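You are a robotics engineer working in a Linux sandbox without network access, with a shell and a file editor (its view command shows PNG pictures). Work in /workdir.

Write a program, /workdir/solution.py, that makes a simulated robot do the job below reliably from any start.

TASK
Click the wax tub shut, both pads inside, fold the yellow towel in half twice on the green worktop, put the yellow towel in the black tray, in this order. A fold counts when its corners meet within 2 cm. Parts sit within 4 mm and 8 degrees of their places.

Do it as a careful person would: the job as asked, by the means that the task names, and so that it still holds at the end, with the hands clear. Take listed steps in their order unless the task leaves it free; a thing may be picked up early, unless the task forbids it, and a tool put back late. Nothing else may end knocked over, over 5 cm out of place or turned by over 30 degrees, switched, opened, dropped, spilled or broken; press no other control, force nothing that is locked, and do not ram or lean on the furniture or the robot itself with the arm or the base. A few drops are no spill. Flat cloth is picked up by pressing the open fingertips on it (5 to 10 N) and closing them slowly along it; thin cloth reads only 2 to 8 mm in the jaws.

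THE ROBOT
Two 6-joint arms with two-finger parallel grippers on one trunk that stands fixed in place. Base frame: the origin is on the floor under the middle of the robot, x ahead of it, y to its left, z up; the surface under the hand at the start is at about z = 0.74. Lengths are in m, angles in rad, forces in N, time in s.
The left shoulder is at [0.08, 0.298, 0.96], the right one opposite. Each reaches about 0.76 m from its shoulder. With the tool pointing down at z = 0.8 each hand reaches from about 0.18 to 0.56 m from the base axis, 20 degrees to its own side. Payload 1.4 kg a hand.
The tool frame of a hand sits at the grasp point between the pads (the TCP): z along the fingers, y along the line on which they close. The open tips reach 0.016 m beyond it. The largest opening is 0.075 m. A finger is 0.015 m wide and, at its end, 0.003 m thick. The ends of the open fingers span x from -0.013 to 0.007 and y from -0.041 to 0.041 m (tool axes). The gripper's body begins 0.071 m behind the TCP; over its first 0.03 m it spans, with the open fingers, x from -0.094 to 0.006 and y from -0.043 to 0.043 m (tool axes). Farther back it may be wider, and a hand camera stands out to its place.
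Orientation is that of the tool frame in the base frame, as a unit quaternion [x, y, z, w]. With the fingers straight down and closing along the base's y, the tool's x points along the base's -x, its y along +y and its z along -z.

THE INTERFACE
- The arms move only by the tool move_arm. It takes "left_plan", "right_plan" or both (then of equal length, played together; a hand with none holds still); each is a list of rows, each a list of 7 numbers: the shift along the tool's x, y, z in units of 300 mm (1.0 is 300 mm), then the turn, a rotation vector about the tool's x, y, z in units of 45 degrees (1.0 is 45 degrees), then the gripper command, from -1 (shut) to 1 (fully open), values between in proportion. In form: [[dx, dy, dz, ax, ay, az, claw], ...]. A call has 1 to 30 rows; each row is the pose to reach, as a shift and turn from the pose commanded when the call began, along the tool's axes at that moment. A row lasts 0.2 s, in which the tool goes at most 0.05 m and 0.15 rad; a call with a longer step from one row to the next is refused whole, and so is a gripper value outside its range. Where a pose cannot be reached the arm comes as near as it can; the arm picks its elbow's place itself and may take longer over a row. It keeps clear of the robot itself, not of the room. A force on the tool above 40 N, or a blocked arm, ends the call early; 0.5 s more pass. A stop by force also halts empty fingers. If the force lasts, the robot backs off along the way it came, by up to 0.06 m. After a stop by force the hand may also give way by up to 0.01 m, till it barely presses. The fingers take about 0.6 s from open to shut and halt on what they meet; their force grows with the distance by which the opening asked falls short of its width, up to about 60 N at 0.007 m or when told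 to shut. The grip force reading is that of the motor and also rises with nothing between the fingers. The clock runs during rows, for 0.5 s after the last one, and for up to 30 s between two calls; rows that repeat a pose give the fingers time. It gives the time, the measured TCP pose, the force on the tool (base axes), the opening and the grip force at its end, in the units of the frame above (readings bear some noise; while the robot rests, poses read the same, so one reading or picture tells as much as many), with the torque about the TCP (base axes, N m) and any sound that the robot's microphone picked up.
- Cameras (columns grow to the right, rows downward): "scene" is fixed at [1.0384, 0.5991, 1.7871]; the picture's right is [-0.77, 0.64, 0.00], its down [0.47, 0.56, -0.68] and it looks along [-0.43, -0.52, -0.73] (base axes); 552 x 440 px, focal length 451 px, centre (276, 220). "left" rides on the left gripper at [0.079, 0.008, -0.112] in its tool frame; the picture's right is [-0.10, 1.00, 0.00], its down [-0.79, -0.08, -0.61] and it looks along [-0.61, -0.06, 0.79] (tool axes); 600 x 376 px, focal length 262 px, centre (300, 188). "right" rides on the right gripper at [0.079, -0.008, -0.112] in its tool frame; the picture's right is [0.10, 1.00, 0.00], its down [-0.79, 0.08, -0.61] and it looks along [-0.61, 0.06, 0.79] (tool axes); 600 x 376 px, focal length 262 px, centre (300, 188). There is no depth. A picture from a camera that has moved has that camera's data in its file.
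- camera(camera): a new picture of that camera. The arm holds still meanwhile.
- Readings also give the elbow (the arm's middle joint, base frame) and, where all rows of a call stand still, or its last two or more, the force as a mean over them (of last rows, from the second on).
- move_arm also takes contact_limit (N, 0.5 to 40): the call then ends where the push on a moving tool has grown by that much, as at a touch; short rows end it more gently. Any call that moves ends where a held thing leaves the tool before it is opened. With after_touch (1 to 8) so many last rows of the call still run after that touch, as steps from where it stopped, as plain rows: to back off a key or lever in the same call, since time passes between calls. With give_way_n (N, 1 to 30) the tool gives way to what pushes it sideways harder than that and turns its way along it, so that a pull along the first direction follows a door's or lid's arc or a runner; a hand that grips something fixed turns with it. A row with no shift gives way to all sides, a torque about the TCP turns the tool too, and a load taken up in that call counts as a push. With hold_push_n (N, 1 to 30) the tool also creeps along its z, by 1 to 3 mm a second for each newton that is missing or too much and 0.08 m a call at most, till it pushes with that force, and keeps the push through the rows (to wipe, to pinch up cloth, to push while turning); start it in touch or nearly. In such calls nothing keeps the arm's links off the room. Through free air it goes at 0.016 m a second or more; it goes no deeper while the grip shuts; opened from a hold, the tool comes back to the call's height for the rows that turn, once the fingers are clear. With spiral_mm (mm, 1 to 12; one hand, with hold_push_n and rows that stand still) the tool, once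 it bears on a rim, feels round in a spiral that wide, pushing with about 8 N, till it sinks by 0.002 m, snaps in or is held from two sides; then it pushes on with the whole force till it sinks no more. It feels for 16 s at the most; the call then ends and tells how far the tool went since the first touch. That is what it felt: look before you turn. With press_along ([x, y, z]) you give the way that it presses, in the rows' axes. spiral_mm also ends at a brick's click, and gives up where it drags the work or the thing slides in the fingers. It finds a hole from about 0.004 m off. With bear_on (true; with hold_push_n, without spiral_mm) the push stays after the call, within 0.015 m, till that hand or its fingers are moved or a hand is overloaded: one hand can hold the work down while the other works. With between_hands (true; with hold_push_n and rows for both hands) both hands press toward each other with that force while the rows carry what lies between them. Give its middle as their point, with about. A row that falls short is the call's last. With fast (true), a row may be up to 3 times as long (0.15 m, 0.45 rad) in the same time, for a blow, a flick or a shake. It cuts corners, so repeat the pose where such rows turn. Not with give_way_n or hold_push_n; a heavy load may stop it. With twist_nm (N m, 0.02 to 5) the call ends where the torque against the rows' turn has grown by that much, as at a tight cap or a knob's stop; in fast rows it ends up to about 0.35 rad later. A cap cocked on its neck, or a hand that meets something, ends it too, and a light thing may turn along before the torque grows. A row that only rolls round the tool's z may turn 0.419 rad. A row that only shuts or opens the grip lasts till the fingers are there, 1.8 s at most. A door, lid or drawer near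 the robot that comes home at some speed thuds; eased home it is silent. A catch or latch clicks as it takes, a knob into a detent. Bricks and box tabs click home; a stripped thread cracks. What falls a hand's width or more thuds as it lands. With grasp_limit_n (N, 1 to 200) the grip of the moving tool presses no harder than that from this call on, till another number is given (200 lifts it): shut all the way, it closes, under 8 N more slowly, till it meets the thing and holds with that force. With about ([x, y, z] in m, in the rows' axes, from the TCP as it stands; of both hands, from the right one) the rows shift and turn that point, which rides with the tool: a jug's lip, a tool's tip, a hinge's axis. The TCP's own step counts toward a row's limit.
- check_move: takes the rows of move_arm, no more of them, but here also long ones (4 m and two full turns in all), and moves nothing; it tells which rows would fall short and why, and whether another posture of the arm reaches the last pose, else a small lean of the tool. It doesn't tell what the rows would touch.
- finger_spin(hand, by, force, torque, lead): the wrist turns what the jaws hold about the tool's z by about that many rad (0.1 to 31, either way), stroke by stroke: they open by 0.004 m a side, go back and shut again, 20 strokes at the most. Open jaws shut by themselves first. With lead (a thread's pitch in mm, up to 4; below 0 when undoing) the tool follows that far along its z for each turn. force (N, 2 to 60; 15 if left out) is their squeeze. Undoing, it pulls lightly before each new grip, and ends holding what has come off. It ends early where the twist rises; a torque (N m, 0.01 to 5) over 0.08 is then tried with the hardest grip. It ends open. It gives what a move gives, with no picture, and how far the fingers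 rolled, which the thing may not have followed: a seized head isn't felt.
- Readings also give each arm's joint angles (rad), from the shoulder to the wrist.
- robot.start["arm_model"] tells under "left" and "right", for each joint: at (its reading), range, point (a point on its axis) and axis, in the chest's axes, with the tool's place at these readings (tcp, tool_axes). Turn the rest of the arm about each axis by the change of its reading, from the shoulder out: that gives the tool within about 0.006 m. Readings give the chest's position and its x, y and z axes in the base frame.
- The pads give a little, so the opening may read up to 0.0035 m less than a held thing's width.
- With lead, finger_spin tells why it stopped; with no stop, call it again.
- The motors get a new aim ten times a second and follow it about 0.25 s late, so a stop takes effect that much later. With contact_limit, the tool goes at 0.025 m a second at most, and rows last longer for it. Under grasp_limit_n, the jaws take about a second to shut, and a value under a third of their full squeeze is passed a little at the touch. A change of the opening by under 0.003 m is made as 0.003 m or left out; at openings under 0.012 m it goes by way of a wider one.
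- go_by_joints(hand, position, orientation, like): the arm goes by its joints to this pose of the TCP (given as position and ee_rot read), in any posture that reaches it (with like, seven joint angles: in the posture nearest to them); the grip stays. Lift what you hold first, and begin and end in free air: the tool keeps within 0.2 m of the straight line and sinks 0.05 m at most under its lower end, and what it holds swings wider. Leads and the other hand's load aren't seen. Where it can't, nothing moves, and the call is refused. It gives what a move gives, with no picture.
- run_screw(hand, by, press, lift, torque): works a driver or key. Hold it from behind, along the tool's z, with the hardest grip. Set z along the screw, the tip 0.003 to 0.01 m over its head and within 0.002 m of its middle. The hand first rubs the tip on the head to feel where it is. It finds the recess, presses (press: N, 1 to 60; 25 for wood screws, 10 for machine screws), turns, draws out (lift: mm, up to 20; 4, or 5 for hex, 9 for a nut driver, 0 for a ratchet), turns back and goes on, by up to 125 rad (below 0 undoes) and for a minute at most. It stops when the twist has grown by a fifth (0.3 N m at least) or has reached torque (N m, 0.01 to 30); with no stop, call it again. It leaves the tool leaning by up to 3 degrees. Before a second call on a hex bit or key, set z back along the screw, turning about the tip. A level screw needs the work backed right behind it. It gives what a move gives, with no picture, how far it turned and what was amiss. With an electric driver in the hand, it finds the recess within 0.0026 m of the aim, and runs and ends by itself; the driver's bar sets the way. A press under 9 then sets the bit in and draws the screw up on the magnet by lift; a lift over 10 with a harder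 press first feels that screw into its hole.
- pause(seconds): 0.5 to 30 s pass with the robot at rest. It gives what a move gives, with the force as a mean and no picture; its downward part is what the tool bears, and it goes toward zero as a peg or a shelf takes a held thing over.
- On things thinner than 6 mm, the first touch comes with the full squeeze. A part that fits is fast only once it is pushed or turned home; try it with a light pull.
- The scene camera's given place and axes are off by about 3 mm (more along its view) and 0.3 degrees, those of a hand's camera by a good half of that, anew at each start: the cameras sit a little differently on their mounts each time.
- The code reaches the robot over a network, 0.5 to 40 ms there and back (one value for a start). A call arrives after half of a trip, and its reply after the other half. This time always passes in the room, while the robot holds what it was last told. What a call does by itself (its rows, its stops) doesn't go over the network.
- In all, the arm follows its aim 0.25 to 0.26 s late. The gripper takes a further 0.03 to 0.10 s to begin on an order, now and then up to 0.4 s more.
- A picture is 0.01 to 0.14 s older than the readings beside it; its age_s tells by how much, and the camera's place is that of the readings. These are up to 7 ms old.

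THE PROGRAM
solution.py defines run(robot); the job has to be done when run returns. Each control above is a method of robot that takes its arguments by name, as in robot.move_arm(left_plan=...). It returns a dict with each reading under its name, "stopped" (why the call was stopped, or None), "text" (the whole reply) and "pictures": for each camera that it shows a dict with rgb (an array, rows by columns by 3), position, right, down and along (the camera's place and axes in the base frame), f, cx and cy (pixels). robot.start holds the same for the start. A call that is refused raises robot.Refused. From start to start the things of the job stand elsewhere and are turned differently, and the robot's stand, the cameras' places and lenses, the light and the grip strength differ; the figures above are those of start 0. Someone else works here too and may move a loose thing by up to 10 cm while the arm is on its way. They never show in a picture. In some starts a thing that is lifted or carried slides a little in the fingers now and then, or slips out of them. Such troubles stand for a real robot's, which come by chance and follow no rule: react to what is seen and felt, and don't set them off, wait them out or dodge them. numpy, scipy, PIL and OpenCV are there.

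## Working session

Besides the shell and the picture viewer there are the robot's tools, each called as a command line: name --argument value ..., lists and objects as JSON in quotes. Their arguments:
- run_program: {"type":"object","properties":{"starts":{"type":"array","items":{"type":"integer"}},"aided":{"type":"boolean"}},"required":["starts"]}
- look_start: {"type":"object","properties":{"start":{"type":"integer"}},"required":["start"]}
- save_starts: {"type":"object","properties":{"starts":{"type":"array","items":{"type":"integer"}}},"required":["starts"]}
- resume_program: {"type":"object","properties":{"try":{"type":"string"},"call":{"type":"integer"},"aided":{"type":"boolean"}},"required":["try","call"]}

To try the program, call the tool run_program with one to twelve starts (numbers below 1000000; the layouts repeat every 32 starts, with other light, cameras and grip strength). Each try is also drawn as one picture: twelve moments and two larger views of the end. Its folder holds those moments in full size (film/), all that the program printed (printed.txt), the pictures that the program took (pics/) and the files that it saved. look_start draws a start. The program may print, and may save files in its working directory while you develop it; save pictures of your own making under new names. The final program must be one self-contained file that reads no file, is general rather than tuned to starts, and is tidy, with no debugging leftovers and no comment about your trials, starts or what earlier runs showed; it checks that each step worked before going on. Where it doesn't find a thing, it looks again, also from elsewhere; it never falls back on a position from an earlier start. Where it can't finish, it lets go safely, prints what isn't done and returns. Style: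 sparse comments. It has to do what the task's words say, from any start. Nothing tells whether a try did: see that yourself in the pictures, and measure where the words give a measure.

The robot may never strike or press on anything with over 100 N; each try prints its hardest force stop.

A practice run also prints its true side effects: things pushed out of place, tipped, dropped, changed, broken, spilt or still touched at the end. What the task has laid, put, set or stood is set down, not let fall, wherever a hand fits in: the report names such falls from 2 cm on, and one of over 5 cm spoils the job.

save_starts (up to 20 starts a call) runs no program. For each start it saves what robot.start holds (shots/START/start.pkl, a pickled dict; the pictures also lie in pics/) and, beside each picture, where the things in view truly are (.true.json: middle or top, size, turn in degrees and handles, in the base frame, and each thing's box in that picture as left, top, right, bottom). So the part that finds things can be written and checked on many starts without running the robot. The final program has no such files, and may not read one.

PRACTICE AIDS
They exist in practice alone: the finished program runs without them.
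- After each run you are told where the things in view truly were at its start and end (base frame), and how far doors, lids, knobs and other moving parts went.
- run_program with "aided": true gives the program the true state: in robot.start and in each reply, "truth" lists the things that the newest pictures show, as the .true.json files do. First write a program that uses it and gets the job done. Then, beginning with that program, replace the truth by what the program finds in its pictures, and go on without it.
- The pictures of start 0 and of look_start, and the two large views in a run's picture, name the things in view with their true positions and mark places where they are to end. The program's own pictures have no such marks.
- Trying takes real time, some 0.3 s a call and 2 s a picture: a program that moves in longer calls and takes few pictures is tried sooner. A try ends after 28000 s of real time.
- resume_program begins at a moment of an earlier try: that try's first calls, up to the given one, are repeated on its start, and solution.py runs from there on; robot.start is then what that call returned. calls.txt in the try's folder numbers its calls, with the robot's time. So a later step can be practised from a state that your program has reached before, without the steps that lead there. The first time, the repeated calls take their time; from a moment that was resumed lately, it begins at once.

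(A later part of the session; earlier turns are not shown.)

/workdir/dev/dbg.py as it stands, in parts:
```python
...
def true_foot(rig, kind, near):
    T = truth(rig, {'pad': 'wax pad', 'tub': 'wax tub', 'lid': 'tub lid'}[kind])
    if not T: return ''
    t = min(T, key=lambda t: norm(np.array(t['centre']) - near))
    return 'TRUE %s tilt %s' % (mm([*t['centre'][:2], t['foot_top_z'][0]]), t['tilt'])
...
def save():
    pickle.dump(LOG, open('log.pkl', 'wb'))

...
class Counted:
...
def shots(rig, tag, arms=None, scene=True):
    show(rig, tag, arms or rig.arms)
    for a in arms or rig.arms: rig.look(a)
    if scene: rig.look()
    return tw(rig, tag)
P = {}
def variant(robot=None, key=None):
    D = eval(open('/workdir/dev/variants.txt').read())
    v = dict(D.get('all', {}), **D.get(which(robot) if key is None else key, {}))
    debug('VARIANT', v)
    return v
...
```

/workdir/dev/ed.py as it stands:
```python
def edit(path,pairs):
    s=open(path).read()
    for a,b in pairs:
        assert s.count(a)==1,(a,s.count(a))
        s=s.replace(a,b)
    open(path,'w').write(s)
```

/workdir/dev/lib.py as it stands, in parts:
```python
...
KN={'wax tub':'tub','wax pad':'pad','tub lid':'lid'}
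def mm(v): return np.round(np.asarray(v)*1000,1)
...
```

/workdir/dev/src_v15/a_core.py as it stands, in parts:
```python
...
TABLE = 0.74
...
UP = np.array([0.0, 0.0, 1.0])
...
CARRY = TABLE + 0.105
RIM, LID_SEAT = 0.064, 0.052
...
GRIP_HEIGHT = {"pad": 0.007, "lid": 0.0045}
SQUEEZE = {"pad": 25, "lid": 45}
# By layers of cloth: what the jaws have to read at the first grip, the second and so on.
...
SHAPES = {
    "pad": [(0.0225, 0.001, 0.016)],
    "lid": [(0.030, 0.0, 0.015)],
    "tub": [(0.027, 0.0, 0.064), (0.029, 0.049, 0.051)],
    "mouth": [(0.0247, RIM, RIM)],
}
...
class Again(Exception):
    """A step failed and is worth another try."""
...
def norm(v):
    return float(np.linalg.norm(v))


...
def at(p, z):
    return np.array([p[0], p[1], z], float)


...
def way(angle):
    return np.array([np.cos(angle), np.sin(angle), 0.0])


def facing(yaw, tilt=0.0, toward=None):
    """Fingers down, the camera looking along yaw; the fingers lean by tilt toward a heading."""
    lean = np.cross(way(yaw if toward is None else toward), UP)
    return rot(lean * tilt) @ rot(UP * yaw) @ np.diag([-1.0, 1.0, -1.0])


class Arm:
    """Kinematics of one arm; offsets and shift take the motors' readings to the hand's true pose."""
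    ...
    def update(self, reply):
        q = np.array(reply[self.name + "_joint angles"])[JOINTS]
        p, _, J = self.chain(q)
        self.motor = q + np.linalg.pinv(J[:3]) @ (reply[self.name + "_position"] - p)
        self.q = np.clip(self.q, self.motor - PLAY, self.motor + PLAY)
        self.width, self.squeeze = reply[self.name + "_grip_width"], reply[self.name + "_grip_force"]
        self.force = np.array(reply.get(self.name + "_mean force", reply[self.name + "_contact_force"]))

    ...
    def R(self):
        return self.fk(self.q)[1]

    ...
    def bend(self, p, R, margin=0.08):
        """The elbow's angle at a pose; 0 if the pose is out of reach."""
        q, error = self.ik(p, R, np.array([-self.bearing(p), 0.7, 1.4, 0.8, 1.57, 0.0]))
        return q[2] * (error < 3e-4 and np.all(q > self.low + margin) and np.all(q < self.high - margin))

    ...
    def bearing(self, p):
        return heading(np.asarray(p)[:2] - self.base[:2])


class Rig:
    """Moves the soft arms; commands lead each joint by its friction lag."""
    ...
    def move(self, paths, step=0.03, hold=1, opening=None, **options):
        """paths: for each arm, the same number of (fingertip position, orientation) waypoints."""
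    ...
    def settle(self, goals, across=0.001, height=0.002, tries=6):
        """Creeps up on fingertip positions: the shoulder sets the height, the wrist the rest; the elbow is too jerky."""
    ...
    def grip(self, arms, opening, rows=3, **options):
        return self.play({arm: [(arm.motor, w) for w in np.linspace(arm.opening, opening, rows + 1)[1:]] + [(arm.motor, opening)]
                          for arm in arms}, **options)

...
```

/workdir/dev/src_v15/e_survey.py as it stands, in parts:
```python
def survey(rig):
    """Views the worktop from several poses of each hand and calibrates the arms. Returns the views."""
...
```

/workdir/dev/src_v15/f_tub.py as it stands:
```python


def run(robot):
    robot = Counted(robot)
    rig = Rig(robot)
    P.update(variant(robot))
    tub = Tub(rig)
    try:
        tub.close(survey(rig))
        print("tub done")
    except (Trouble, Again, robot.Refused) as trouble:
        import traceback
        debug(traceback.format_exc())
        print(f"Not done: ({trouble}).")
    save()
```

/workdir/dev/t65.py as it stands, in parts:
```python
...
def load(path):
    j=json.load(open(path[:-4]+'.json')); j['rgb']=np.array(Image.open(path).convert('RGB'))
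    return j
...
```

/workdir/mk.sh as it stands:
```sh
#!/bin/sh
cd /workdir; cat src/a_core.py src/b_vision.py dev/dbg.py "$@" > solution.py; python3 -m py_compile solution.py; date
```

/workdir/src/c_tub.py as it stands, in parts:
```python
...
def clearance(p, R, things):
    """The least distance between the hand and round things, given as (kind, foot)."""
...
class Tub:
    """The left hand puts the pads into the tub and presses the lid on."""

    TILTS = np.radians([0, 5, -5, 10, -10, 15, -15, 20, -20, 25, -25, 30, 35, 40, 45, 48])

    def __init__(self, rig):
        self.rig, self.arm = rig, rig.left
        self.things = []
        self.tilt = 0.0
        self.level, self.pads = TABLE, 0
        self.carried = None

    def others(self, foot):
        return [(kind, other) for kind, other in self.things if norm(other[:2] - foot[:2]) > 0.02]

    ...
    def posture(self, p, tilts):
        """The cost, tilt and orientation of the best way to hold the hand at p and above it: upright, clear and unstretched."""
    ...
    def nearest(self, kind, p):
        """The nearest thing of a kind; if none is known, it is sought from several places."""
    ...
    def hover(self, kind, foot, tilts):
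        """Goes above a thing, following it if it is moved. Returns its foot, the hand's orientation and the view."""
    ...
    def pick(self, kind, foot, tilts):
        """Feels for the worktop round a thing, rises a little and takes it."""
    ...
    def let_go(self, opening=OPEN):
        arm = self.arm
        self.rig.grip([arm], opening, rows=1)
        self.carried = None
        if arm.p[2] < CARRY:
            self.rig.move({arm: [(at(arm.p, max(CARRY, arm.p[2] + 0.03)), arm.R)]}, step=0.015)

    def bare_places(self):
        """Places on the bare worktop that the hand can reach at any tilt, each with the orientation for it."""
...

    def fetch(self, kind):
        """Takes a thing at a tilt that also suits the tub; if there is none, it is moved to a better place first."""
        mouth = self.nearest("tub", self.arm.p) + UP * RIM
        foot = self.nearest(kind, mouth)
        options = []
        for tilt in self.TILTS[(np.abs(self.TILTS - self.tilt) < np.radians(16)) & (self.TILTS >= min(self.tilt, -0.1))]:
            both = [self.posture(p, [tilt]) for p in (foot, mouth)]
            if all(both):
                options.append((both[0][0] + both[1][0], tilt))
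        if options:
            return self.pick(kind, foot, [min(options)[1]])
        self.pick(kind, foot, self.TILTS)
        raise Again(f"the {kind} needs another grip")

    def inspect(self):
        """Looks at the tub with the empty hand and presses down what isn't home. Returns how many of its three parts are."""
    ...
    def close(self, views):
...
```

```bash
cd /workdir && cat dev/mc2.py; sed -n '/^def silhouette/,/^def filling/p' src/b_vision.py
```

```text
import sys,glob,re,numpy as np
from scipy.optimize import minimize
np.set_printoptions(precision=1,suppress=True,linewidth=200)
def load(runs):
    Fs,Ss=[],[]
    for d in sorted(sum([glob.glob('/workdir/runs/%s_*'%a) for a in runs.split(',')],[])):
        T=open(d+'/debug.txt').read()
        if 'TOWEL STOWED' not in T or 'MARK stow' not in T or '307' in d: continue
        t=T[T.find('MARK stow'):]
        co=np.array(eval(re.findall(r'find (\[\[.*\]\])',t)[0])); l=co[0]+co[3]-co[1]-co[2]; l/=np.linalg.norm(l); ax=np.array([[l[1],-l[0]],l])
        F=np.array(eval(re.findall(r'TOWEL  (\[\[.*\]\])',t)[0]),float)[:,:2]; f=(F-F[3])@ax.T
        S=np.array(eval(re.findall(r'TOWEL STOWED (\[\[.*\]\])',t)[0]),float)[:,:2]
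        Fs.append(f); Ss.append(S-S[3]-f)
    return np.array(Fs),np.array(Ss)
F=load(sys.argv[1])[0]; S=load(sys.argv[2])[1]
print('F mean',F.mean(0)[:3].ravel(),'sd',F.std(0)[:3].ravel()); print('S mean',S.mean(0)[:3].ravel(),'sd',S.std(0)[:3].ravel())
sp=lambda X: np.linalg.norm(X[...,:,None,:]-X[...,None,:,:],axis=-1).max((-1,-2))
def rate(F,S,x,soft=1.0):
    a,b,yb,dx,dy=x
    G=F+np.array([[a,yb],[b+dx,dy-yb],[dx,dy],[0,0]])
    m=np.maximum(sp(G[:,None]+S[None]),sp(G)[:,None])
    return (1/(1+np.exp((m-20)/soft))).mean()
def best(F,S,tag):
    r=minimize(lambda x:-rate(F,S,[x[0],x[1],0,x[2],x[3]]),np.zeros(4),method='Powell'); print(tag,'now %.2f'%rate(F,S,np.zeros(5)),'best %.2f'%-r.fun,r.x)
best(F,S,'as is')
best(F,S[S[:,2,1]>-7],'no stow tail')
best(F,S*0,'no stow')
best(F,S.mean(0)[None],'const stow')
best(F.mean(0)+(F-F.mean(0))*.5,S,'half fold sd')
G=F.copy(); m=G[:,1:3,1].mean(1,keepdims=True); G[:,1:3,1]-=(m-m.mean())*.6; best(G,S,'fold2 y sd*.4')
G=F.copy(); m=G[:,1:3,0].mean(1,keepdims=True); G[:,1:3,0]-=(m-m.mean())*.6; best(G,S,'fold2 x sd*.4')
G=F.copy(); G[:,1,1]-=6; best(G,S,'gap -6')
S2=S.copy(); S2[...,0]*=.3; best(F,S2,'stow x*.3')
def silhouette(view, kind, foot, frame=np.eye(3)):
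    mask = np.zeros(view.rgb.shape[:2], np.uint8)
    ring = np.array([way(a) for a in np.linspace(0, 2 * np.pi, 48)])
    for radius, low, high in SHAPES[kind]:
        points = foot + np.vstack([ring * radius + UP * low, ring * radius + UP * high]) @ frame.T
        if np.all((points - view.p) @ view.R[:, 2] > 0.03):
            cv2.fillConvexPoly(mask, cv2.convexHull((view.pixel(points) * 16).astype(np.int32)), 1, shift=4)
    return mask


def fit_round(view, kind, foot, frame=np.eye(3), height=1e-4, reach=8, close=False):
    """Fits a round thing's foot, whose height may be off by so much. Returns it and the share of its outline seen."""
    def accept(inner, outer):
        if kind == "mouth":
            return (outer[..., 1] - outer[..., 0] > 0.4) & (inner[..., 1] - inner[..., 0] < outer[..., 1] - outer[..., 0] - 0.15)
        ground = is_colour("green", outer) | is_colour("towel", outer)
        if kind == "tub" and not close:
            return ground & ~is_colour("green", inner) & ~is_colour("towel", inner) & ~is_colour("pad", inner)
        if kind != "tub" and close:
            ground = (~is_colour(kind, outer) | (outer[..., 2] < inner[..., 2] - 0.2)) & ~is_colour("dark", outer)
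        return ground & is_colour(kind, inner)

    guess, share = foot, 0.0
    for reach in (reach, reach // 2, 2):
        mask = silhouette(view, kind, foot, frame)
        rays = view.ray(view.border(mask, accept, reach)[0])
        if len(rays) < 12:
            return foot, 0.0
        pixel = norm(foot - view.p) / view.f

        def misfit(x):
            return np.r_[gaps(kind, x, frame, view.p, rays) / pixel, (x - guess) @ frame[:, 2] / height]

        fit = least_squares(misfit, foot, loss=robust(len(rays), reach / 4), x_scale=1e-3)
        foot = fit.x
        share = (np.abs(fit.fun[:-1]) < 1.2).sum() / (3.2 * np.sqrt(mask.sum()))
    return foot, share


def robust(count, scale):
    """Cauchy loss on the first count residuals, squares on the rest."""
    def loss(z):
        k = np.where(np.arange(len(z)) < count, 1 / scale ** 2, 1e-9)
        return np.array([np.log1p(k * z) / k, 1 / (1 + k * z), -k / (1 + k * z) ** 2])
    return loss


def find_round(view, kind, level=TABLE):
    """The feet of all such things that stand in plain view, the clearest first."""
    mask = cv2.morphologyEx(view.mask("white" if kind == "lid" else kind), cv2.MORPH_OPEN, np.ones((2, 2), np.uint8))
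    if kind == "tub":
        mask = cv2.morphologyEx(mask, cv2.MORPH_CLOSE, np.ones((5, 5), np.uint8))
    stats, middles = cv2.connectedComponentsWithStats(mask)[2:]
    found = []
    for i in 1 + np.flatnonzero(stats[1:, cv2.CC_STAT_AREA] > 15):
        foot = at(view.place(middles[i], level + 0.6 * SHAPES[kind][0][2]), level)
        if not (0.1 < foot[0] < 0.85 and -0.2 < foot[1] < 0.8):
            continue
        area = silhouette(view, kind, foot).sum()
        if (0.06 if kind == "tub" else 0.25) * area < stats[i, cv2.CC_STAT_AREA] < 2.3 * area:
            foot, share = fit_round(view, kind, foot, reach=int(np.clip(0.35 * np.sqrt(area), 4, 24)))
            found.append((share, foot))
    feet = []
    for share, foot in sorted(found, key=lambda item: -item[0]):
        if share > 0.35 and all(norm(foot - other) > 0.035 for other in feet):
            feet.append(foot)
    return feet


def filling(view, tub):
```

```bash
cd /workdir && cat > dev/t67.py <<'E'
exec(open('/workdir/dev/lib.py').read())
def debug(*a): pass
exec(open('/workdir/src/c_tub.py').read())
from multiprocessing import Pool
class FakeRig:
    def __init__(s,start): s.left=Arm('left',start); s.right=None
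    def allows(s,arm,poses): return all(arm.bend(p,R) for p,R in poses) and min((p-0.13*R[:,2])[0] for p,R in poses)>0.24
def layout(k):
    T={}
    for f in glob.glob('/workdir/shots/%d/pics/*.true.json'%k):
        j=json.load(open(f)); j=j if isinstance(j,list) else j.get('things',j)
        for t in j:
            if t['name'] in KN: T[(KN[t['name']],round(t['centre'][0],2),round(t['centre'][1],2))]=at(t['centre'],TABLE)
    return [(k[0],v) for k,v in T.items()]
def one(k):
    start=pickle.load(open('/workdir/shots/%d/start.pkl'%k,'rb')); tub=Tub(FakeRig(start)); L=layout(k); rng=np.random.default_rng(k); out=[]; n=0
    while n<int(sys.argv[1]):
        i=rng.integers(len(L)); M=list(L); M[i]=(L[i][0],L[i][1]+way(rng.uniform(0,7))*rng.uniform(0.05,0.1))
        if any(norm(M[i][1]-f)<0.062 for j,(_,f) in enumerate(M) if j!=i) or M[i][1][0]<0.19: continue
        n+=1; tub.things=M
        for kind,f in M:
            if norm(f-M[i][1])>0.2: continue
            top=f+UP*RIM*(kind=='tub')
            if not tub.posture(top,Tub.TILTS):
                tub.things=[]; free=bool(tub.posture(top,Tub.TILTS)); tub.things=[t for t in M if t[0]!='tub']; notub=bool(tub.posture(top,Tub.TILTS)); tub.things=M
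                out.append((M[i][0],kind,mm(f[:2]).round().tolist(),'TUB' if notub else 'OTHER' if free else 'REACH',[mm(g[:2]-f[:2]).round().tolist() for c,g in M if c=='tub']))
    return k,len(L),out
if __name__=='__main__':
    from collections import Counter
    C=Counter()
    for k,n,o in Pool(2).imap(one,range(32)):
        for x in o: print(k,n,x); C[x[1],x[3]]+=1
    print(C,32*int(sys.argv[1]))
E
time python3 dev/t67.py 16
```

```text
6 4 ('pad', 'pad', [780.0, 254.0], 'REACH', [[-387.0, 114.0]])
Counter({('pad', 'REACH'): 1}) 512
real	2m1.447s
user	3m43.012s
sys	0m0.288s
```

```bash
cd /workdir && cat > dev/t68.py <<'E'
exec(open('/workdir/dev/t67.py').read().split("def one")[0])
start=pickle.load(open('/workdir/shots/5/start.pkl','rb')); arm=Arm('left',start)
p=np.array([.209,.316,TABLE]); others=[('tub',np.array([.294,.28,TABLE]))]
print('base',arm.base)
for turn in [0,20,-20,40,-40,60,-60,80,-80,100,-100,120,-120]:
    s='%4d '%turn
    for tilt in [0,-5,-10,-15,-20,-25,-30]:
        R=facing(arm.bearing(p)+np.radians(turn),np.radians(tilt))
        s+='| %3d: room %5.1f x %3d b %.1f %.1f '%(tilt,1000*clearance(p,R,others),1000*(p-.13*R[:,2])[0],arm.bend(p,R),arm.bend(at(p,CARRY),R))
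    print(s)
E
python3 dev/t68.py; grep -h "hover\|pick lid" runs/175_start645/debug.txt
```

```text
base [0.1 0.3 0. ]
   0 |   0: room  -2.9 x 209 b 2.7 2.5 |  -5: room  -8.6 x 220 b 2.6 2.4 | -10: room -14.9 x 231 b 2.5 2.3 | -15: room -21.3 x 242 b 2.4 2.3 | -20: room -21.6 x 253 b 2.3 2.2 | -25: room -20.6 x 263 b 2.2 2.2 | -30: room -19.5 x 273 b 2.1 2.1 
  20 |   0: room   3.3 x 209 b 2.7 2.5 |  -5: room   0.4 x 219 b 2.6 2.4 | -10: room  -4.9 x 229 b 2.5 2.4 | -15: room -10.0 x 239 b 2.4 2.3 | -20: room -14.6 x 248 b 2.3 2.2 | -25: room -18.9 x 258 b 2.3 2.2 | -30: room -22.7 x 267 b 2.2 2.1 
 -20 |   0: room  -0.7 x 209 b 2.7 2.5 |  -5: room  -6.0 x 219 b 2.6 2.4 | -10: room -10.7 x 230 b 2.5 2.4 | -15: room -14.8 x 241 b 2.4 2.3 | -20: room -21.2 x 252 b 2.3 2.2 | -25: room -20.7 x 262 b 2.3 2.2 | -30: room -22.3 x 272 b 2.2 2.1 
  40 |   0: room  -6.7 x 209 b 2.7 2.5 |  -5: room  -8.8 x 216 b 2.6 2.5 | -10: room  -9.9 x 224 b 2.6 2.4 | -15: room -11.7 x 232 b 2.5 2.3 | -20: room  -9.8 x 239 b 2.4 2.3 | -25: room  -7.9 x 247 b 2.3 2.2 | -30: room  -6.2 x 254 b 2.2 2.2 
 -40 |   0: room  -1.7 x 209 b 2.7 2.5 |  -5: room  -7.1 x 218 b 2.6 2.5 | -10: room -12.0 x 227 b 2.6 2.4 | -15: room -16.3 x 236 b 2.5 2.3 | -20: room -21.2 x 245 b 2.4 2.3 | -25: room -22.9 x 254 b 2.3 2.2 | -30: room -25.1 x 262 b 2.2 2.2 
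  60 |   0: room   2.3 x 209 b 2.7 2.5 |  -5: room   6.0 x 213 b 2.7 2.5 | -10: room   8.9 x 218 b 2.6 2.5 | -15: room  11.0 x 222 b 2.6 2.4 | -20: room  12.5 x 227 b 2.5 2.4 | -25: room  13.6 x 231 b 2.4 2.3 | -30: room  14.8 x 235 b 2.3 2.3 
 -60 |   0: room  -2.9 x 209 b 2.7 2.5 |  -5: room  -8.6 x 215 b 2.7 2.5 | -10: room -14.9 x 222 b 2.6 2.5 | -15: room -18.9 x 228 b 2.6 2.4 | -20: room -18.6 x 235 b 2.5 2.4 | -25: room -17.4 x 241 b 2.4 2.3 | -30: room -18.0 x 247 b 2.3 2.3 
  80 |   0: room  19.0 x 209 b 2.8 2.6 |  -5: room  19.0 x 209 b 2.8 2.6 | -10: room  20.4 x 210 b 2.7 2.5 | -15: room  25.6 x 211 b 2.7 2.5 | -20: room  25.6 x 212 b 2.6 2.5 | -25: room  25.8 x 212 b 2.5 2.4 | -30: room  25.8 x 213 b 2.5 2.4 
 -80 |   0: room   3.4 x 209 b 2.8 2.6 |  -5: room  -2.2 x 212 b 2.8 2.6 | -10: room  -7.5 x 215 b 2.7 2.5 | -15: room -11.7 x 218 b 2.7 2.5 | -20: room -15.6 x 221 b 2.6 2.5 | -25: room -19.8 x 224 b 2.5 2.4 | -30: room -24.4 x 226 b 2.5 2.4 
 100 |   0: room  26.4 x 209 b 2.9 2.6 |  -5: room  31.7 x 205 b 2.8 2.6 | -10: room  31.8 x 202 b 2.8 2.6 | -15: room  31.9 x 199 b 2.8 2.6 | -20: room  32.1 x 196 b 2.8 2.6 | -25: room  32.3 x 193 b 2.7 2.6 | -30: room  32.6 x 191 b 2.6 2.6 
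-100 |   0: room  -7.2 x 209 b 2.9 2.6 |  -5: room  -8.5 x 208 b 2.8 2.6 | -10: room  -8.9 x 207 b 2.8 2.6 | -15: room -10.1 x 206 b 2.8 2.6 | -20: room  -7.2 x 205 b 2.8 2.6 | -25: room  -5.5 x 205 b 2.7 2.6 | -30: room  -3.6 x 204 b 2.6 2.6 
 120 |   0: room  40.0 x 209 b 2.9 2.7 |  -5: room  42.9 x 202 b 2.9 2.7 | -10: room  43.0 x 195 b 2.9 2.7 | -15: room  43.1 x 189 b 2.9 2.7 | -20: room  43.3 x 182 b 2.9 2.7 | -25: room  43.6 x 176 b 2.9 2.7 | -30: room  43.9 x 170 b 2.8 2.7 
-120 |   0: room   4.8 x 209 b 2.9 2.7 |  -5: room   8.4 x 204 b 2.9 2.7 | -10: room  10.9 x 199 b 2.9 2.7 | -15: room  12.9 x 195 b 2.9 2.7 | -20: room  14.2 x 190 b 2.9 2.7 | -25: room  15.5 x 186 b 2.9 2.7 | -30: room  16.1 x 182 b 2.8 2.7 
 106.9 pick lid [204.9 322.9 740.8] [204.8 322.6 741.9] 0.99 TRUE [209. 316. 740.] tilt 0 tilt -0.4363323129985824
 109.5 pick lid [204.8 322.6 741.9] [204.7 322.3 741.6] 0.99 TRUE [209. 316. 740.] tilt 0 tilt -0.4363323129985824
 134.3 pick lid [426.4 327.2 738.4] [427.2 327.  738.9] 0.99 TRUE [427. 324. 740.] tilt 0 tilt 0.0
 136.9 pick lid [427.2 327.  738.9] [427.  327.3 739. ] 0.99 TRUE [427. 324. 740.] tilt 0 tilt 0.0
```

```bash
cd /workdir && python3 - <<'E'
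exec(open('dev/ed.py').read())
edit('src/c_tub.py',[('25, -25, 30, 35, 40','25, -25, 30, -30, 35, -35, 40'),
('''    def fetch(self, kind):''','''    def make_room(self, foot):
        """Carries the tub, just above the worktop, to where it no longer bars the way to a thing."""
        rig, arm = self.rig, self.arm
        tub, R, _ = self.hover("tub", self.nearest("tub", foot), self.TILTS)
        for place, turned in self.bare_places():
            path = np.linspace(tub, place, 12)
            if norm(place - foot) > 0.14 and all(norm(p - other) > 0.065 for p in path for _, other in self.others(tub)):
                break
        else:
            raise Again("there is no free place for the tub")
        debug('room', mm(tub), mm(place), true_foot(rig, 'tub', tub), self.tilt)
        rig.move({arm: [(tub + UP * 0.085, R)]}, step=0.012)
        rig.settle({arm: tub + UP * 0.085}, across=0.002, height=0.005)
        if not rig.move({arm: [(tub + UP * 0.026, R)]}, step=0.005, contact_limit=15):
            rig.grip([arm], 0.0, grasp_limit_n=SQUEEZE["tub"])
            shots(rig, 'gripped', [arm])
            if abs(arm.width - 2 * SHAPES["tub"][0][0]) < 0.007:
                z = arm.p[2]
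                rig.move({arm: [(at(arm.p, z + 0.012), arm.R), (at(place, z + 0.012), turned)]}, step=0.012)
                shots(rig, 'carried', [arm]); debug(true_foot(rig, 'tub', tub))
                rig.move({arm: [(at(place, z - 0.002), turned)]}, step=0.005)
                shots(rig, 'lowered', [arm]); debug(true_foot(rig, 'tub', tub))
                self.things = self.others(tub) + [("tub", place)]
        self.let_go()

    def fetch(self, kind):'''),
('''            return self.pick(kind, foot, [min(options)[1]])
''','''            return self.pick(kind, foot, [min(options)[1]])
        if norm(foot[:2] - mouth[:2]) < 0.14 and not self.posture(foot, self.TILTS):
            self.make_room(foot)
            raise Again(f"the tub bars the way to the {kind}")
''')])
edit('src/a_core.py',[('SQUEEZE = {"pad": 25, "lid": 45}','SQUEEZE = {"pad": 25, "lid": 45, "tub": 20}')])
open('src/f_room.py','w').write('''

_fetch = Tub.fetch
DONE = []
def fetch(self, kind):
    if P.get('room') is not None and not DONE and self.pads == P['room']:
        DONE.append(1)
        self.make_room(self.nearest(kind, self.arm.p))
        raise Again('forced room')
    return _fetch(self, kind)
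Tub.fetch = fetch
''')
open('dev/variants.txt','w').write(repr({'all':dict(),9:dict(room=0),10:dict(room=2),15:dict(room=1),19:dict(room=2),26:dict(room=0)}))
E
cat > dev/t69.py <<'E'
exec(open('/workdir/dev/t67.py').read().split("def one")[0])
start=pickle.load(open('/workdir/shots/5/start.pkl','rb')); arm=Arm('left',start)
for x in (.17,.19,.21,.3,.35,.4,.45):
  for y in (.15,.3,.45):
    p=np.array([x,y,TABLE]); print(x,y,[('%.1f/%.1f'%(arm.bend(p,R),arm.bend(at(p,CARRY),R))) for R in [facing(arm.bearing(p),np.radians(t)) for t in (-25,-30,-35)]])
E
python3 dev/t69.py; ./mk.sh src/c_tub.py src/d_towel.py src/e_survey.py src/f_room.py src/f_tub.py
```

```text
0.17 0.15 ['2.1/2.0', '2.0/1.9', '1.9/1.9']
0.17 0.3 ['2.4/2.3', '2.3/2.3', '2.2/2.2']
0.17 0.45 ['2.1/2.0', '2.0/1.9', '1.9/1.9']
0.19 0.15 ['2.0/1.9', '1.9/1.9', '1.8/1.8']
0.19 0.3 ['2.3/2.2', '2.2/2.2', '2.2/2.1']
0.19 0.45 ['2.0/1.9', '1.9/1.9', '1.8/1.8']
0.21 0.15 ['1.9/1.9', '1.8/1.8', '1.7/1.7']
0.21 0.3 ['2.2/2.2', '2.1/2.1', '2.1/2.0']
0.21 0.45 ['1.9/1.9', '1.8/1.8', '1.7/1.7']
0.3 0.15 ['1.5/1.5', '1.4/0.0', '1.3/0.0']
0.3 0.3 ['1.8/1.7', '1.7/1.6', '1.6/1.5']
0.3 0.45 ['1.5/1.5', '1.4/0.0', '1.3/0.0']
0.35 0.15 ['1.2/0.0', '1.0/0.0', '0.0/0.0']
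0.35 0.3 ['1.5/1.4', '1.4/0.0', '1.2/0.0']
0.35 0.45 ['1.2/0.0', '1.0/0.0', '0.0/0.0']
0.4 0.15 ['0.0/0.0', '0.0/0.0', '0.0/0.0']
0.4 0.3 ['1.1/0.0', '0.0/0.0', '0.0/0.0']
0.4 0.45 ['0.0/0.0', '0.0/0.0', '0.0/0.0']
0.45 0.15 ['0.0/0.0', '0.0/0.0', '0.0/0.0']
0.45 0.3 ['0.0/0.0', '0.0/0.0', '0.0/0.0']
0.45 0.45 ['0.0/0.0', '0.0/0.0', '0.0/0.0']
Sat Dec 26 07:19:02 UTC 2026
```

run_program --starts '[1189,649,650,655,659,666]' --aided true

```text
start 1189: the program ran to its end; ended at 193 s after 199 calls; force stops 0; side effects: none; picture: runs/180_start1189/film.png
truly, at the start (base frame, m): wax tub middle [0.343, 0.304, 0.772], turned -173.0 degrees; wax pad middle [0.528, 0.32, 0.748], turned 60.0 degrees; wax pad middle [0.434, 0.446, 0.748], turned -103.0 degrees; tub lid middle [0.209, 0.316, 0.747], turned -86.0 degrees; yellow towel middle [0.45, 0.013, 0.744], its own corners [[0.25, 0.155, 0.744], [0.299, -0.185, 0.743], [0.652, -0.137, 0.745], [0.599, 0.214, 0.744]], 98% lying open; green worktop top [0.502, 0.0, 0.74], turned -90.0 degrees; black tray top [0.36, -0.35, 0.744], turned -90.0 degrees; black tray middle [0.36, -0.35, 0.76], turned -90.0 degrees
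truly, at the end (base frame, m): wax tub middle [0.344, 0.305, 0.772], turned -173.0 degrees; tub lid middle [0.344, 0.305, 0.799], turned -93.0 degrees; yellow towel middle [0.45, 0.013, 0.744], its own corners [[0.25, 0.155, 0.744], [0.299, -0.185, 0.743], [0.652, -0.137, 0.745], [0.599, 0.214, 0.744]], 98% lying open; green worktop top [0.502, 0.0, 0.74], turned -90.0 degrees; black tray top [0.36, -0.35, 0.744], turned -90.0 degrees; black tray middle [0.36, -0.35, 0.76], turned -90.0 degrees
tub done

start 649: the program ran to its end; ended at 197 s after 198 calls; force stops 0; side effects: none; picture: runs/180_start649/film.png
truly, at the start (base frame, m): wax tub middle [0.337, 0.311, 0.772], turned 58.0 degrees; wax pad middle [0.194, 0.422, 0.748], turned -1.0 degrees; wax pad middle [0.479, 0.297, 0.748], turned -117.0 degrees; tub lid middle [0.306, 0.437, 0.747], turned -92.0 degrees; yellow towel middle [0.501, 0.014, 0.744], its own corners [[0.3, 0.155, 0.744], [0.351, -0.185, 0.743], [0.704, -0.135, 0.745], [0.649, 0.216, 0.744]], 97% lying open; green worktop top [0.502, 0.0, 0.74], turned -90.0 degrees; black tray top [0.36, -0.35, 0.744], turned -90.0 degrees; black tray middle [0.36, -0.35, 0.76], turned -90.0 degrees
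truly, at the end (base frame, m): wax tub middle [0.396, 0.421, 0.772], turned 75.0 degrees; tub lid middle [0.396, 0.421, 0.799], turned -160.0 degrees; yellow towel middle [0.501, 0.014, 0.744], its own corners [[0.3, 0.155, 0.744], [0.351, -0.185, 0.743], [0.704, -0.135, 0.745], [0.649, 0.216, 0.744]], 97% lying open; green worktop top [0.502, 0.0, 0.74], turned -90.0 degrees; black tray top [0.36, -0.35, 0.744], turned -90.0 degrees; black tray middle [0.36, -0.35, 0.76], turned -90.0 degrees
tub done

start 650: the program ran to its end; ended at 179 s after 195 calls; force stops 0; side effects: none; picture: runs/180_start650/film.png
truly, at the start (base frame, m): wax tub middle [0.26, 0.135, 0.772], turned 89.0 degrees; wax pad middle [0.366, 0.168, 0.748], turned 50.0 degrees; wax pad middle [0.507, 0.201, 0.748], turned -69.0 degrees; tub lid middle [0.209, 0.361, 0.747], turned -91.0 degrees; yellow towel middle [0.499, -0.065, 0.744], its own corners [[0.315, 0.097, 0.744], [0.327, -0.246, 0.743], [0.684, -0.236, 0.745], [0.669, 0.119, 0.744]], 98% lying open; green worktop top [0.502, -0.1, 0.74], turned -90.0 degrees; black tray top [0.36, -0.45, 0.744], turned -90.0 degrees; black tray middle [0.36, -0.45, 0.76], turned -90.0 degrees
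truly, at the end (base frame, m): wax tub middle [0.373, 0.323, 0.772], turned 134.0 degrees; tub lid middle [0.373, 0.323, 0.799], turned -108.0 degrees; yellow towel middle [0.499, -0.065, 0.744], its own corners [[0.315, 0.097, 0.744], [0.327, -0.246, 0.743], [0.684, -0.236, 0.745], [0.669, 0.119, 0.744]], 98% lying open; green worktop top [0.502, -0.1, 0.74], turned -90.0 degrees; black tray top [0.36, -0.45, 0.744], turned -90.0 degrees; black tray middle [0.36, -0.45, 0.76], turned -90.0 degrees
tub done

start 655: the program ran to its end; ended at 139 s after 174 calls; force stops 0; side effects: none; picture: runs/180_start655/film.png
truly, at the start (base frame, m): wax tub middle [0.274, 0.189, 0.772], turned -72.0 degrees; wax pad middle [0.563, 0.268, 0.748], turned 122.0 degrees; wax pad middle [0.241, 0.109, 0.748], turned -9.0 degrees; tub lid middle [0.316, 0.079, 0.747], turned -176.0 degrees; yellow towel middle [0.492, -0.143, 0.744], its own corners [[0.287, -0.008, 0.744], [0.347, -0.346, 0.743], [0.699, -0.286, 0.745], [0.634, 0.064, 0.744]], 98% lying open; green worktop top [0.502, -0.15, 0.74], turned -90.0 degrees; black tray top [0.36, -0.5, 0.744], turned -90.0 degrees
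truly, at the end (base frame, m): wax tub middle [0.275, 0.188, 0.772], turned -73.0 degrees; tub lid middle [0.275, 0.188, 0.799], turned -162.0 degrees; yellow towel middle [0.492, -0.143, 0.744], its own corners [[0.287, -0.008, 0.744], [0.347, -0.346, 0.743], [0.699, -0.286, 0.745], [0.634, 0.064, 0.744]], 98% lying open; green worktop top [0.502, -0.15, 0.74], turned -90.0 degrees; black tray top [0.36, -0.5, 0.744], turned -90.0 degrees; black tray middle [0.36, -0.5, 0.76], turned -90.0 degrees
tub done

start 659: the program ran to its end; ended at 198 s after 184 calls; force stops 0; side effects: none; picture: runs/180_start659/film.png
truly, at the start (base frame, m): wax tub middle [0.488, 0.405, 0.772], turned 141.0 degrees; wax pad middle [0.659, 0.24, 0.748], turned 0.0 degrees; wax pad middle [0.575, 0.167, 0.748], turned 83.0 degrees; tub lid middle [0.394, 0.114, 0.747], turned 21.0 degrees; yellow towel middle [0.594, -0.083, 0.744], its own corners [[0.394, 0.059, 0.744], [0.442, -0.28, 0.743], [0.796, -0.234, 0.745], [0.744, 0.118, 0.744]], 98% lying open; green worktop top [0.652, -0.1, 0.74], turned -90.0 degrees; black tray top [0.51, -0.45, 0.744], turned -90.0 degrees; red tray middle [0.41, 0.81, 0.753], turned -90.0 degrees
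truly, at the end (base frame, m): wax tub middle [0.375, 0.324, 0.772], turned 133.0 degrees; tub lid middle [0.375, 0.324, 0.799], turned 55.0 degrees; yellow towel middle [0.594, -0.083, 0.744], its own corners [[0.394, 0.059, 0.744], [0.442, -0.28, 0.743], [0.796, -0.234, 0.745], [0.744, 0.118, 0.744]], 98% lying open; green worktop top [0.652, -0.1, 0.74], turned -90.0 degrees; black tray top [0.51, -0.45, 0.744], turned -90.0 degrees; black tray middle [0.51, -0.45, 0.76], turned -90.0 degrees
tub done

start 666: the program ran to its end; ended at 178 s after 201 calls; force stops 0; side effects: none; picture: runs/180_start666/film.png
truly, at the start (base frame, m): wax tub middle [0.566, 0.531, 0.772], turned 18.0 degrees; wax pad middle [0.428, 0.481, 0.748], turned -167.0 degrees; wax pad middle [0.462, 0.326, 0.748], turned 41.0 degrees; tub lid middle [0.33, 0.576, 0.747], turned -132.0 degrees; yellow towel middle [0.452, 0.058, 0.744], its own corners [[0.254, 0.202, 0.744], [0.298, -0.138, 0.743], [0.652, -0.095, 0.745], [0.604, 0.258, 0.744]], 98% lying open; green worktop top [0.552, 0.05, 0.74], turned -90.0 degrees; black tray top [0.41, -0.3, 0.744], turned -90.0 degrees; black tray middle [0.41, -0.3, 0.76], turned -90.0 degrees
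truly, at the end (base frame, m): wax tub middle [0.323, 0.3, 0.772], turned 15.0 degrees; tub lid middle [0.323, 0.3, 0.799], turned -178.0 degrees; yellow towel middle [0.452, 0.058, 0.744], its own corners [[0.254, 0.202, 0.744], [0.298, -0.138, 0.743], [0.652, -0.095, 0.745], [0.604, 0.258, 0.744]], 98% lying open; green worktop top [0.552, 0.05, 0.74], turned -90.0 degrees; black tray top [0.41, -0.3, 0.744], turned -90.0 degrees; black tray middle [0.41, -0.3, 0.76], turned -90.0 degrees
tub done
```

```bash
cd /workdir && for d in runs/180_*; do echo $d; grep -E -A1 "room|gripped|carried|lowered" $d/debug.txt | grep -v "^--" | grep -v TOWEL; grep -E "AGAIN|STOP|GAP after lid|pick (lid|pad)" $d/debug.txt | cut -c1-140 | uniq -f1 | head -30; done
```

```text
runs/180_start1189
  26.1 pick pad [432.8 446.  742.1] [432.7 446.9 741.1] 0.95 TRUE [434. 446. 740.] tilt 0 tilt 0.0
  28.8 pick pad [432.7 446.9 741.1] [433.1 446.9 741. ] 0.95 TRUE [434. 446. 740.] tilt 0 tilt 0.0
  67.8 pick pad [526.2 319.7 741.5] [526.1 320.2 740.4] 0.99 TRUE [528. 320. 740.] tilt 0 tilt 0.0
  70.2 pick pad [526.1 320.2 740.4] [526.1 320.  740.3] 0.94 TRUE [528. 320. 740.] tilt 0 tilt 0.0
 126.2 pick lid [200.8 321.1 743.2] [200.7 321.2 744.1] 1.0 TRUE [209. 316. 740.] tilt 0 tilt -0.4363323129985824
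 128.9 pick lid [200.7 321.2 744.1] [201.1 321.  744. ] 0.99 TRUE [209. 316. 740.] tilt 0 tilt -0.4363323129985824
 136.7 AGAIN the lid needs another grip
 154.7 pick lid [424.4 324.9 739.3] [424.2 324.8 740.2] 0.96 TRUE [427. 325. 740.] tilt 0 tilt 0.0
 157.4 pick lid [424.2 324.8 740.2] [424.2 324.8 740.5] 0.97 TRUE [427. 325. 740.] tilt 0 tilt 0.0
 181.3 GAP after lid est [-3.2  0.  -2.3] true [-1.   0.  -4.5] tilt 1/0 arc [-0.64  0.01] hand tilt 0.00 F [-1. -1.  1.]
runs/180_start649
   0.0 VARIANT {'room': 0}
  11.4 calibrated [22, 14] [array([-0.5, -0.1,  1.1,  3.6, -0.4, -0.3]), array([-0.2,  0.2,  0.1, -3. , -2.4,  0.5])]
  21.8 room [340.1 312.2 737.4] [400.  425.  735.6] TRUE [337. 311. 740.] tilt 0 0.0
  29.9 gripped | l tip [337.1 313.  763.3] F [-0.1 -0.  -0. ] w 55.9 g 18
  34.5 carried | l tip [400.  425.1 774.9] F [-2.7 -2.3 -0.5] w 55.9 g 18
  35.7 TRUE [399. 423. 750.] tilt 0
  37.1 lowered | l tip [396.6 424.2 763.6] F [-0.7  0.4  4.4] w 55.9 g 18
  38.3 TRUE [396. 422. 740.] tilt 0
  41.7 AGAIN forced room
  44.8 shut [14.7  3.9 39.2] 0.25 TRUE [306. 437. 740.] tilt 0
  41.7 AGAIN forced room
  50.9 pick pad [484.2 300.4 737.1] [484.9 299.8 736.5] 0.96 TRUE [479. 297. 740.] tilt 0 tilt 0.0
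  53.5 pick pad [484.9 299.8 736.5] [484.4 299.9 736.7] 0.97 TRUE [479. 297. 740.] tilt 0 tilt 0.0
  91.8 pick pad [194.6 421.5 742. ] [194.3 422.8 741.1] 0.57 TRUE [194. 422. 740.] tilt 0 tilt -0.2617993877991494
  94.4 pick pad [194.3 422.8 741.1] [194.5 423.  740.6] 0.6 TRUE [194. 422. 740.] tilt 0 tilt -0.2617993877991494
 103.5 AGAIN the pad needs another grip
 121.3 pick pad [375.  324.3 736.9] [374.9 324.4 736.2] 0.99 TRUE [372. 325. 740.] tilt 0 tilt 0.0
 123.9 pick pad [374.9 324.4 736.2] [374.8 324.7 736.2] 1.01 TRUE [372. 325. 740.] tilt 0 tilt 0.0
 160.2 pick lid [306.5 444.7 736.1] [306.1 444.9 737.7] 0.94 TRUE [306. 437. 740.] tilt 0 tilt 0.0
 162.6 pick lid [306.1 444.9 737.7] [306.1 445.1 737.7] 0.91 TRUE [306. 437. 740.] tilt 0 tilt 0.0
 187.8 GAP after lid est [-0.7 -0.5 -1.2] true [-0.4 -0.9 -1.5] tilt 1/0 arc [-0.47 -0.  ] hand tilt 0.00 F [-2.  1.  1.]
runs/180_start650
   0.0 VARIANT {'room': 2}
  11.2 calibrated [21, 16] [array([-0.4,  0.2,  0.5,  1.5, -0.7, -1.4]), array([-0. ,  0. ,  0.5,  2.7, -0.2, -2.3])]
  93.2 room [258.9 134.6 740.2] [375.  325.  737.7] TRUE [260. 135. 740.] tilt 0 0.0
 100.0 gripped | l tip [257.8 135.8 765.7] F [-0.3  0.3  0.8] w 56.1 g 18
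 106.2 carried | l tip [373.4 326.6 776.6] F [-3.3 -0.4 -0.9] w 56.1 g 18
 107.4 TRUE [375. 324. 752.] tilt 1
 108.8 lowered | l tip [372.4 326.  763.7] F [0.4 1.1 3.8] w 56.1 g 18
 110.0 TRUE [374. 323. 740.] tilt 1
 112.8 AGAIN forced room
 117.5 shut [ 8.3  0.1 51. ] 0.21 TRUE [209. 361. 740.] tilt 0
  24.8 pick pad [364.2 167.9 737.9] [364.7 167.2 737.3] 1.0 TRUE [366. 168. 740.] tilt 0 tilt 0.0
  27.8 pick pad [364.7 167.2 737.3] [364.8 166.9 737.5] 0.99 TRUE [366. 168. 740.] tilt 0 tilt 0.0
  61.3 pick pad [506.  199.7 737.3] [506.7 199.8 736.9] 0.99 TRUE [507. 201. 740.] tilt 0 tilt 0.0
  63.9 pick pad [506.7 199.8 736.9] [506.8 199.7 736.9] 0.97 TRUE [507. 201. 740.] tilt 0 tilt 0.0
 112.8 AGAIN forced room
 123.4 pick lid [206.2 364.3 736.6] [206.4 363.8 738.1] 0.98 TRUE [209. 361. 740.] tilt 0 tilt -0.2617993877991494
 125.7 pick lid [206.4 363.8 738.1] [206.4 364.1 738.1] 0.92 TRUE [209. 361. 740.] tilt 0 tilt -0.2617993877991494
 132.8 AGAIN the lid needs another grip
 149.3 pick lid [424.2 397.9 735.7] [424.7 398.5 736.3] 0.98 TRUE [424. 396. 740.] tilt 0 tilt 0.0
 151.7 pick lid [424.7 398.5 736.3] [424.9 398.4 736.1] 0.98 TRUE [424. 396. 740.] tilt 0 tilt 0.0
 169.5 GAP after lid est [-0.7  0.5 -0.3] true [-0.9  1.1 -0.5] tilt 0/0 arc [-0.55 -0.01] hand tilt 0.00 F [-1. -0.  1.]
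runs/180_start655
  25.6 pick pad [237.7 109.9 739.3] [236.5 108.6 740. ] 0.99 TRUE [241. 109. 740.] tilt 0 tilt 0.0
  28.2 pick pad [236.5 108.6 740. ] [237.  108.5 739.9] 1.0 TRUE [241. 109. 740.] tilt 0 tilt 0.0
  65.1 pick pad [559.2 269.6 737.8] [558.9 268.9 737.6] 1.01 TRUE [563. 268. 740.] tilt 0 tilt 0.0
  67.5 pick pad [558.9 268.9 737.6] [558.8 269.  737.6] 0.98 TRUE [563. 268. 740.] tilt 0 tilt 0.0
 108.2 pick lid [313.6  78.7 737.6] [312.6  78.1 739.1] 0.99 TRUE [316.  79. 740.] tilt 0 tilt 0.0
 110.6 pick lid [312.6  78.1 739.1] [313.   78.  739.1] 1.0 TRUE [316.  79. 740.] tilt 0 tilt 0.0
 129.2 GAP after lid est [-2.  -0.2 -1.3] true [-0.9 -0.5 -0.5] tilt 2/0 arc [-0.7   0.01] hand tilt 0.00 F [-2.  1.  1.]
runs/180_start659
   0.0 VARIANT {'room': 2}
  12.1 calibrated [18, 11] [array([-0.6,  0.5,  0.8,  0.4, -1.1, -4.4]), array([-0.4,  0.1, -0.1, -0.6, -0.2,  1.4])]
 133.6 room [490.  400.  740.3] [375.  325.  738.1] TRUE [489. 400. 740.] tilt 0 0.08726646259971647
 141.8 gripped | l tip [486.9 399.  764.6] F [0. 0. 0.] w 55.5 g 17
 146.5 carried | l tip [370.1 325.3 773.4] F [ 2.9  0.2 -0.9] w 55.5 g 17
 147.8 TRUE [374. 324. 748.] tilt 0
 149.1 lowered | l tip [372.8 324.6 765.7] F [ 1.1 -0.6  7.2] w 55.5 g 17
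 150.3 TRUE [376. 324. 740.] tilt 0
 153.2 AGAIN forced room
 157.6 shut [-8.6 -5.7 51.9] 0.09 TRUE [394. 114. 740.] tilt 0
  29.7 pick pad [665.8 240.3 738.4] [666.7 239.  738.9] 0.82 TRUE [659. 240. 740.] tilt 0 tilt 0.6108652381980153
  32.1 pick pad [666.7 239.  738.9] [666.6 238.6 739.1] 0.86 TRUE [659. 240. 740.] tilt 0 tilt 0.6108652381980153
  42.7 AGAIN the pad needs another grip
  61.9 pick pad [580.  167.5 738.9] [580.4 165.6 738.8] 0.88 TRUE [575. 167. 740.] tilt 0 tilt 0.3490658503988659
  64.3 pick pad [580.4 165.6 738.8] [580.2 165.6 738.6] 0.88 TRUE [575. 167. 740.] tilt 0 tilt 0.3490658503988659
  99.1 pick pad [495.4 128.3 739.4] [495.3 127.4 739.2] 0.91 TRUE [492. 127. 740.] tilt 0 tilt 0.08726646259971647
 101.6 pick pad [495.3 127.4 739.2] [495.5 127.3 739.2] 0.93 TRUE [492. 127. 740.] tilt 0 tilt 0.08726646259971647
 153.2 AGAIN forced room
 163.9 pick lid [396.1 113.4 739. ] [394.6 111.4 739.9] 0.98 TRUE [394. 114. 740.] tilt 0 tilt 0.0
 166.5 pick lid [394.6 111.4 739.9] [394.6 111.  740.3] 0.98 TRUE [394. 114. 740.] tilt 0 tilt 0.0
 188.7 GAP after lid est [-1.7  0.2 -1.7] true [-1.   0.1 -2.5] tilt 0/0 arc [-0.55 -0.01] hand tilt 0.00 F [-1. -2.  1.]
runs/180_start666
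   0.0 VARIANT {'room': 0}
  11.3 calibrated [21, 15] [array([ 0.4, -0. ,  0.4,  2.4, -1.2, -3.4]), array([ 0.2,  0.5,  0.1, -1.9, -0.1,  1.6])]
  26.0 room [572.5 531.8 739.4] [325. 300. 740.] TRUE [566. 531. 740.] tilt 0 0.4363323129985824
  36.7 gripped | l tip [570.5 530.  762.9] F [-0.5 -0.   0.1] w 56.6 g 19
  45.5 carried | l tip [322.  299.2 773.1] F [ 2.5  0.9 -1.4] w 56.6 g 19
  46.7 TRUE [322. 297. 750.] tilt 0
  48.1 lowered | l tip [325.1 300.4 761.6] F [-2.1 -0.1  7.8] w 56.2 g 18
  49.3 TRUE [324. 298. 740.] tilt 0
  52.2 AGAIN forced room
  56.2 shut [-7.8  5.  52.5] 0.22 TRUE [330. 576. 740.] tilt 0
  52.2 AGAIN forced room
  62.0 pick pad [462.4 326.  740.8] [462.4 325.8 740.1] 1.0 TRUE [462. 326. 740.] tilt 0 tilt 0.0
  64.7 pick pad [462.4 325.8 740.1] [462.8 325.7 740. ] 0.99 TRUE [462. 326. 740.] tilt 0 tilt 0.0
 101.5 pick pad [429.5 481.3 740.1] [429.8 481.7 740.3] 1.0 TRUE [428. 481. 740.] tilt 0 tilt 0.0
 104.2 pick pad [429.8 481.7 740.3] [429.8 481.6 740.2] 1.0 TRUE [428. 481. 740.] tilt 0 tilt 0.0
 141.5 pick lid [333.2 578.1 739.1] [332.6 578.6 739.6] 0.95 TRUE [330. 576. 740.] tilt 0 tilt 0.0
 144.1 pick lid [332.6 578.6 739.6] [332.6 578.7 739.8] 0.98 TRUE [330. 576. 740.] tilt 0 tilt 0.0
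 167.0 GAP after lid est [-2.1  0.3 -2.3] true [ 0.   0.  -2.5] tilt 2/0 arc [-0.67  0.01] hand tilt 0.00 F [-2.  0.  0.]
```

```bash
cd /workdir && cat > src/f_room2.py <<'E'


_pick = Tub.pick
def pick(self, kind, foot, tilts):
    if P.get('steep') and foot[0] < 0.22:
        tilts = np.radians([P['steep']])
    return _pick(self, kind, foot, tilts)
Tub.pick = pick


def run(robot):
    resumed = 'arm_model' not in robot.start or robot.start['clock'] > 1
    robot = Counted(robot)
    if resumed:
        robot.start = dict(pickle.load(open('/workdir/shots/5/start.pkl', 'rb')), **robot.start)
    rig = Rig(robot)
    if not resumed: P.update(variant(robot))
    tub = Tub(rig)
    try:
        tub.close(survey(rig))
        print("tub done")
    except (Trouble, Again, robot.Refused) as trouble:
        import traceback
        debug(traceback.format_exc())
        print(f"Not done: ({trouble}).")
    save()
E
echo "{'all':dict(),5:dict(steep=-35),9:dict(steep=-30),10:dict(steep=-35)}" > dev/variants.txt; ./mk.sh src/c_tub.py src/d_towel.py src/e_survey.py src/f_room2.py
```

```text
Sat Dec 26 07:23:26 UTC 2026
```

resume_program --try "179_start1189" --call 257 --aided true

```text
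start 1189: the program ran to its end; ended at 298 s after 133 calls; force stops 0; side effects: none; picture: runs/181_start1189/film.png
truly, at the start (base frame, m): wax tub middle [0.343, 0.304, 0.772], turned -173.0 degrees; wax pad middle [0.528, 0.32, 0.748], turned 60.0 degrees; wax pad middle [0.434, 0.446, 0.748], turned -103.0 degrees; tub lid middle [0.209, 0.316, 0.747], turned -86.0 degrees; yellow towel middle [0.45, 0.013, 0.744], its own corners [[0.25, 0.155, 0.744], [0.299, -0.185, 0.743], [0.652, -0.137, 0.745], [0.599, 0.214, 0.744]], 98% lying open; green worktop top [0.502, 0.0, 0.74], turned -90.0 degrees; black tray top [0.36, -0.35, 0.744], turned -90.0 degrees; black tray middle [0.36, -0.35, 0.76], turned -90.0 degrees
truly, at the end (base frame, m): wax tub middle [0.38, 0.324, 0.772], turned -165.0 degrees; tub lid middle [0.38, 0.324, 0.799], turned -91.0 degrees; yellow towel middle [0.45, 0.013, 0.744], its own corners [[0.25, 0.155, 0.744], [0.299, -0.185, 0.743], [0.652, -0.137, 0.745], [0.599, 0.214, 0.744]], 98% lying open; green worktop top [0.502, 0.0, 0.74], turned -90.0 degrees; black tray top [0.36, -0.35, 0.744], turned -90.0 degrees; black tray middle [0.36, -0.35, 0.76], turned -90.0 degrees
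tub done
```

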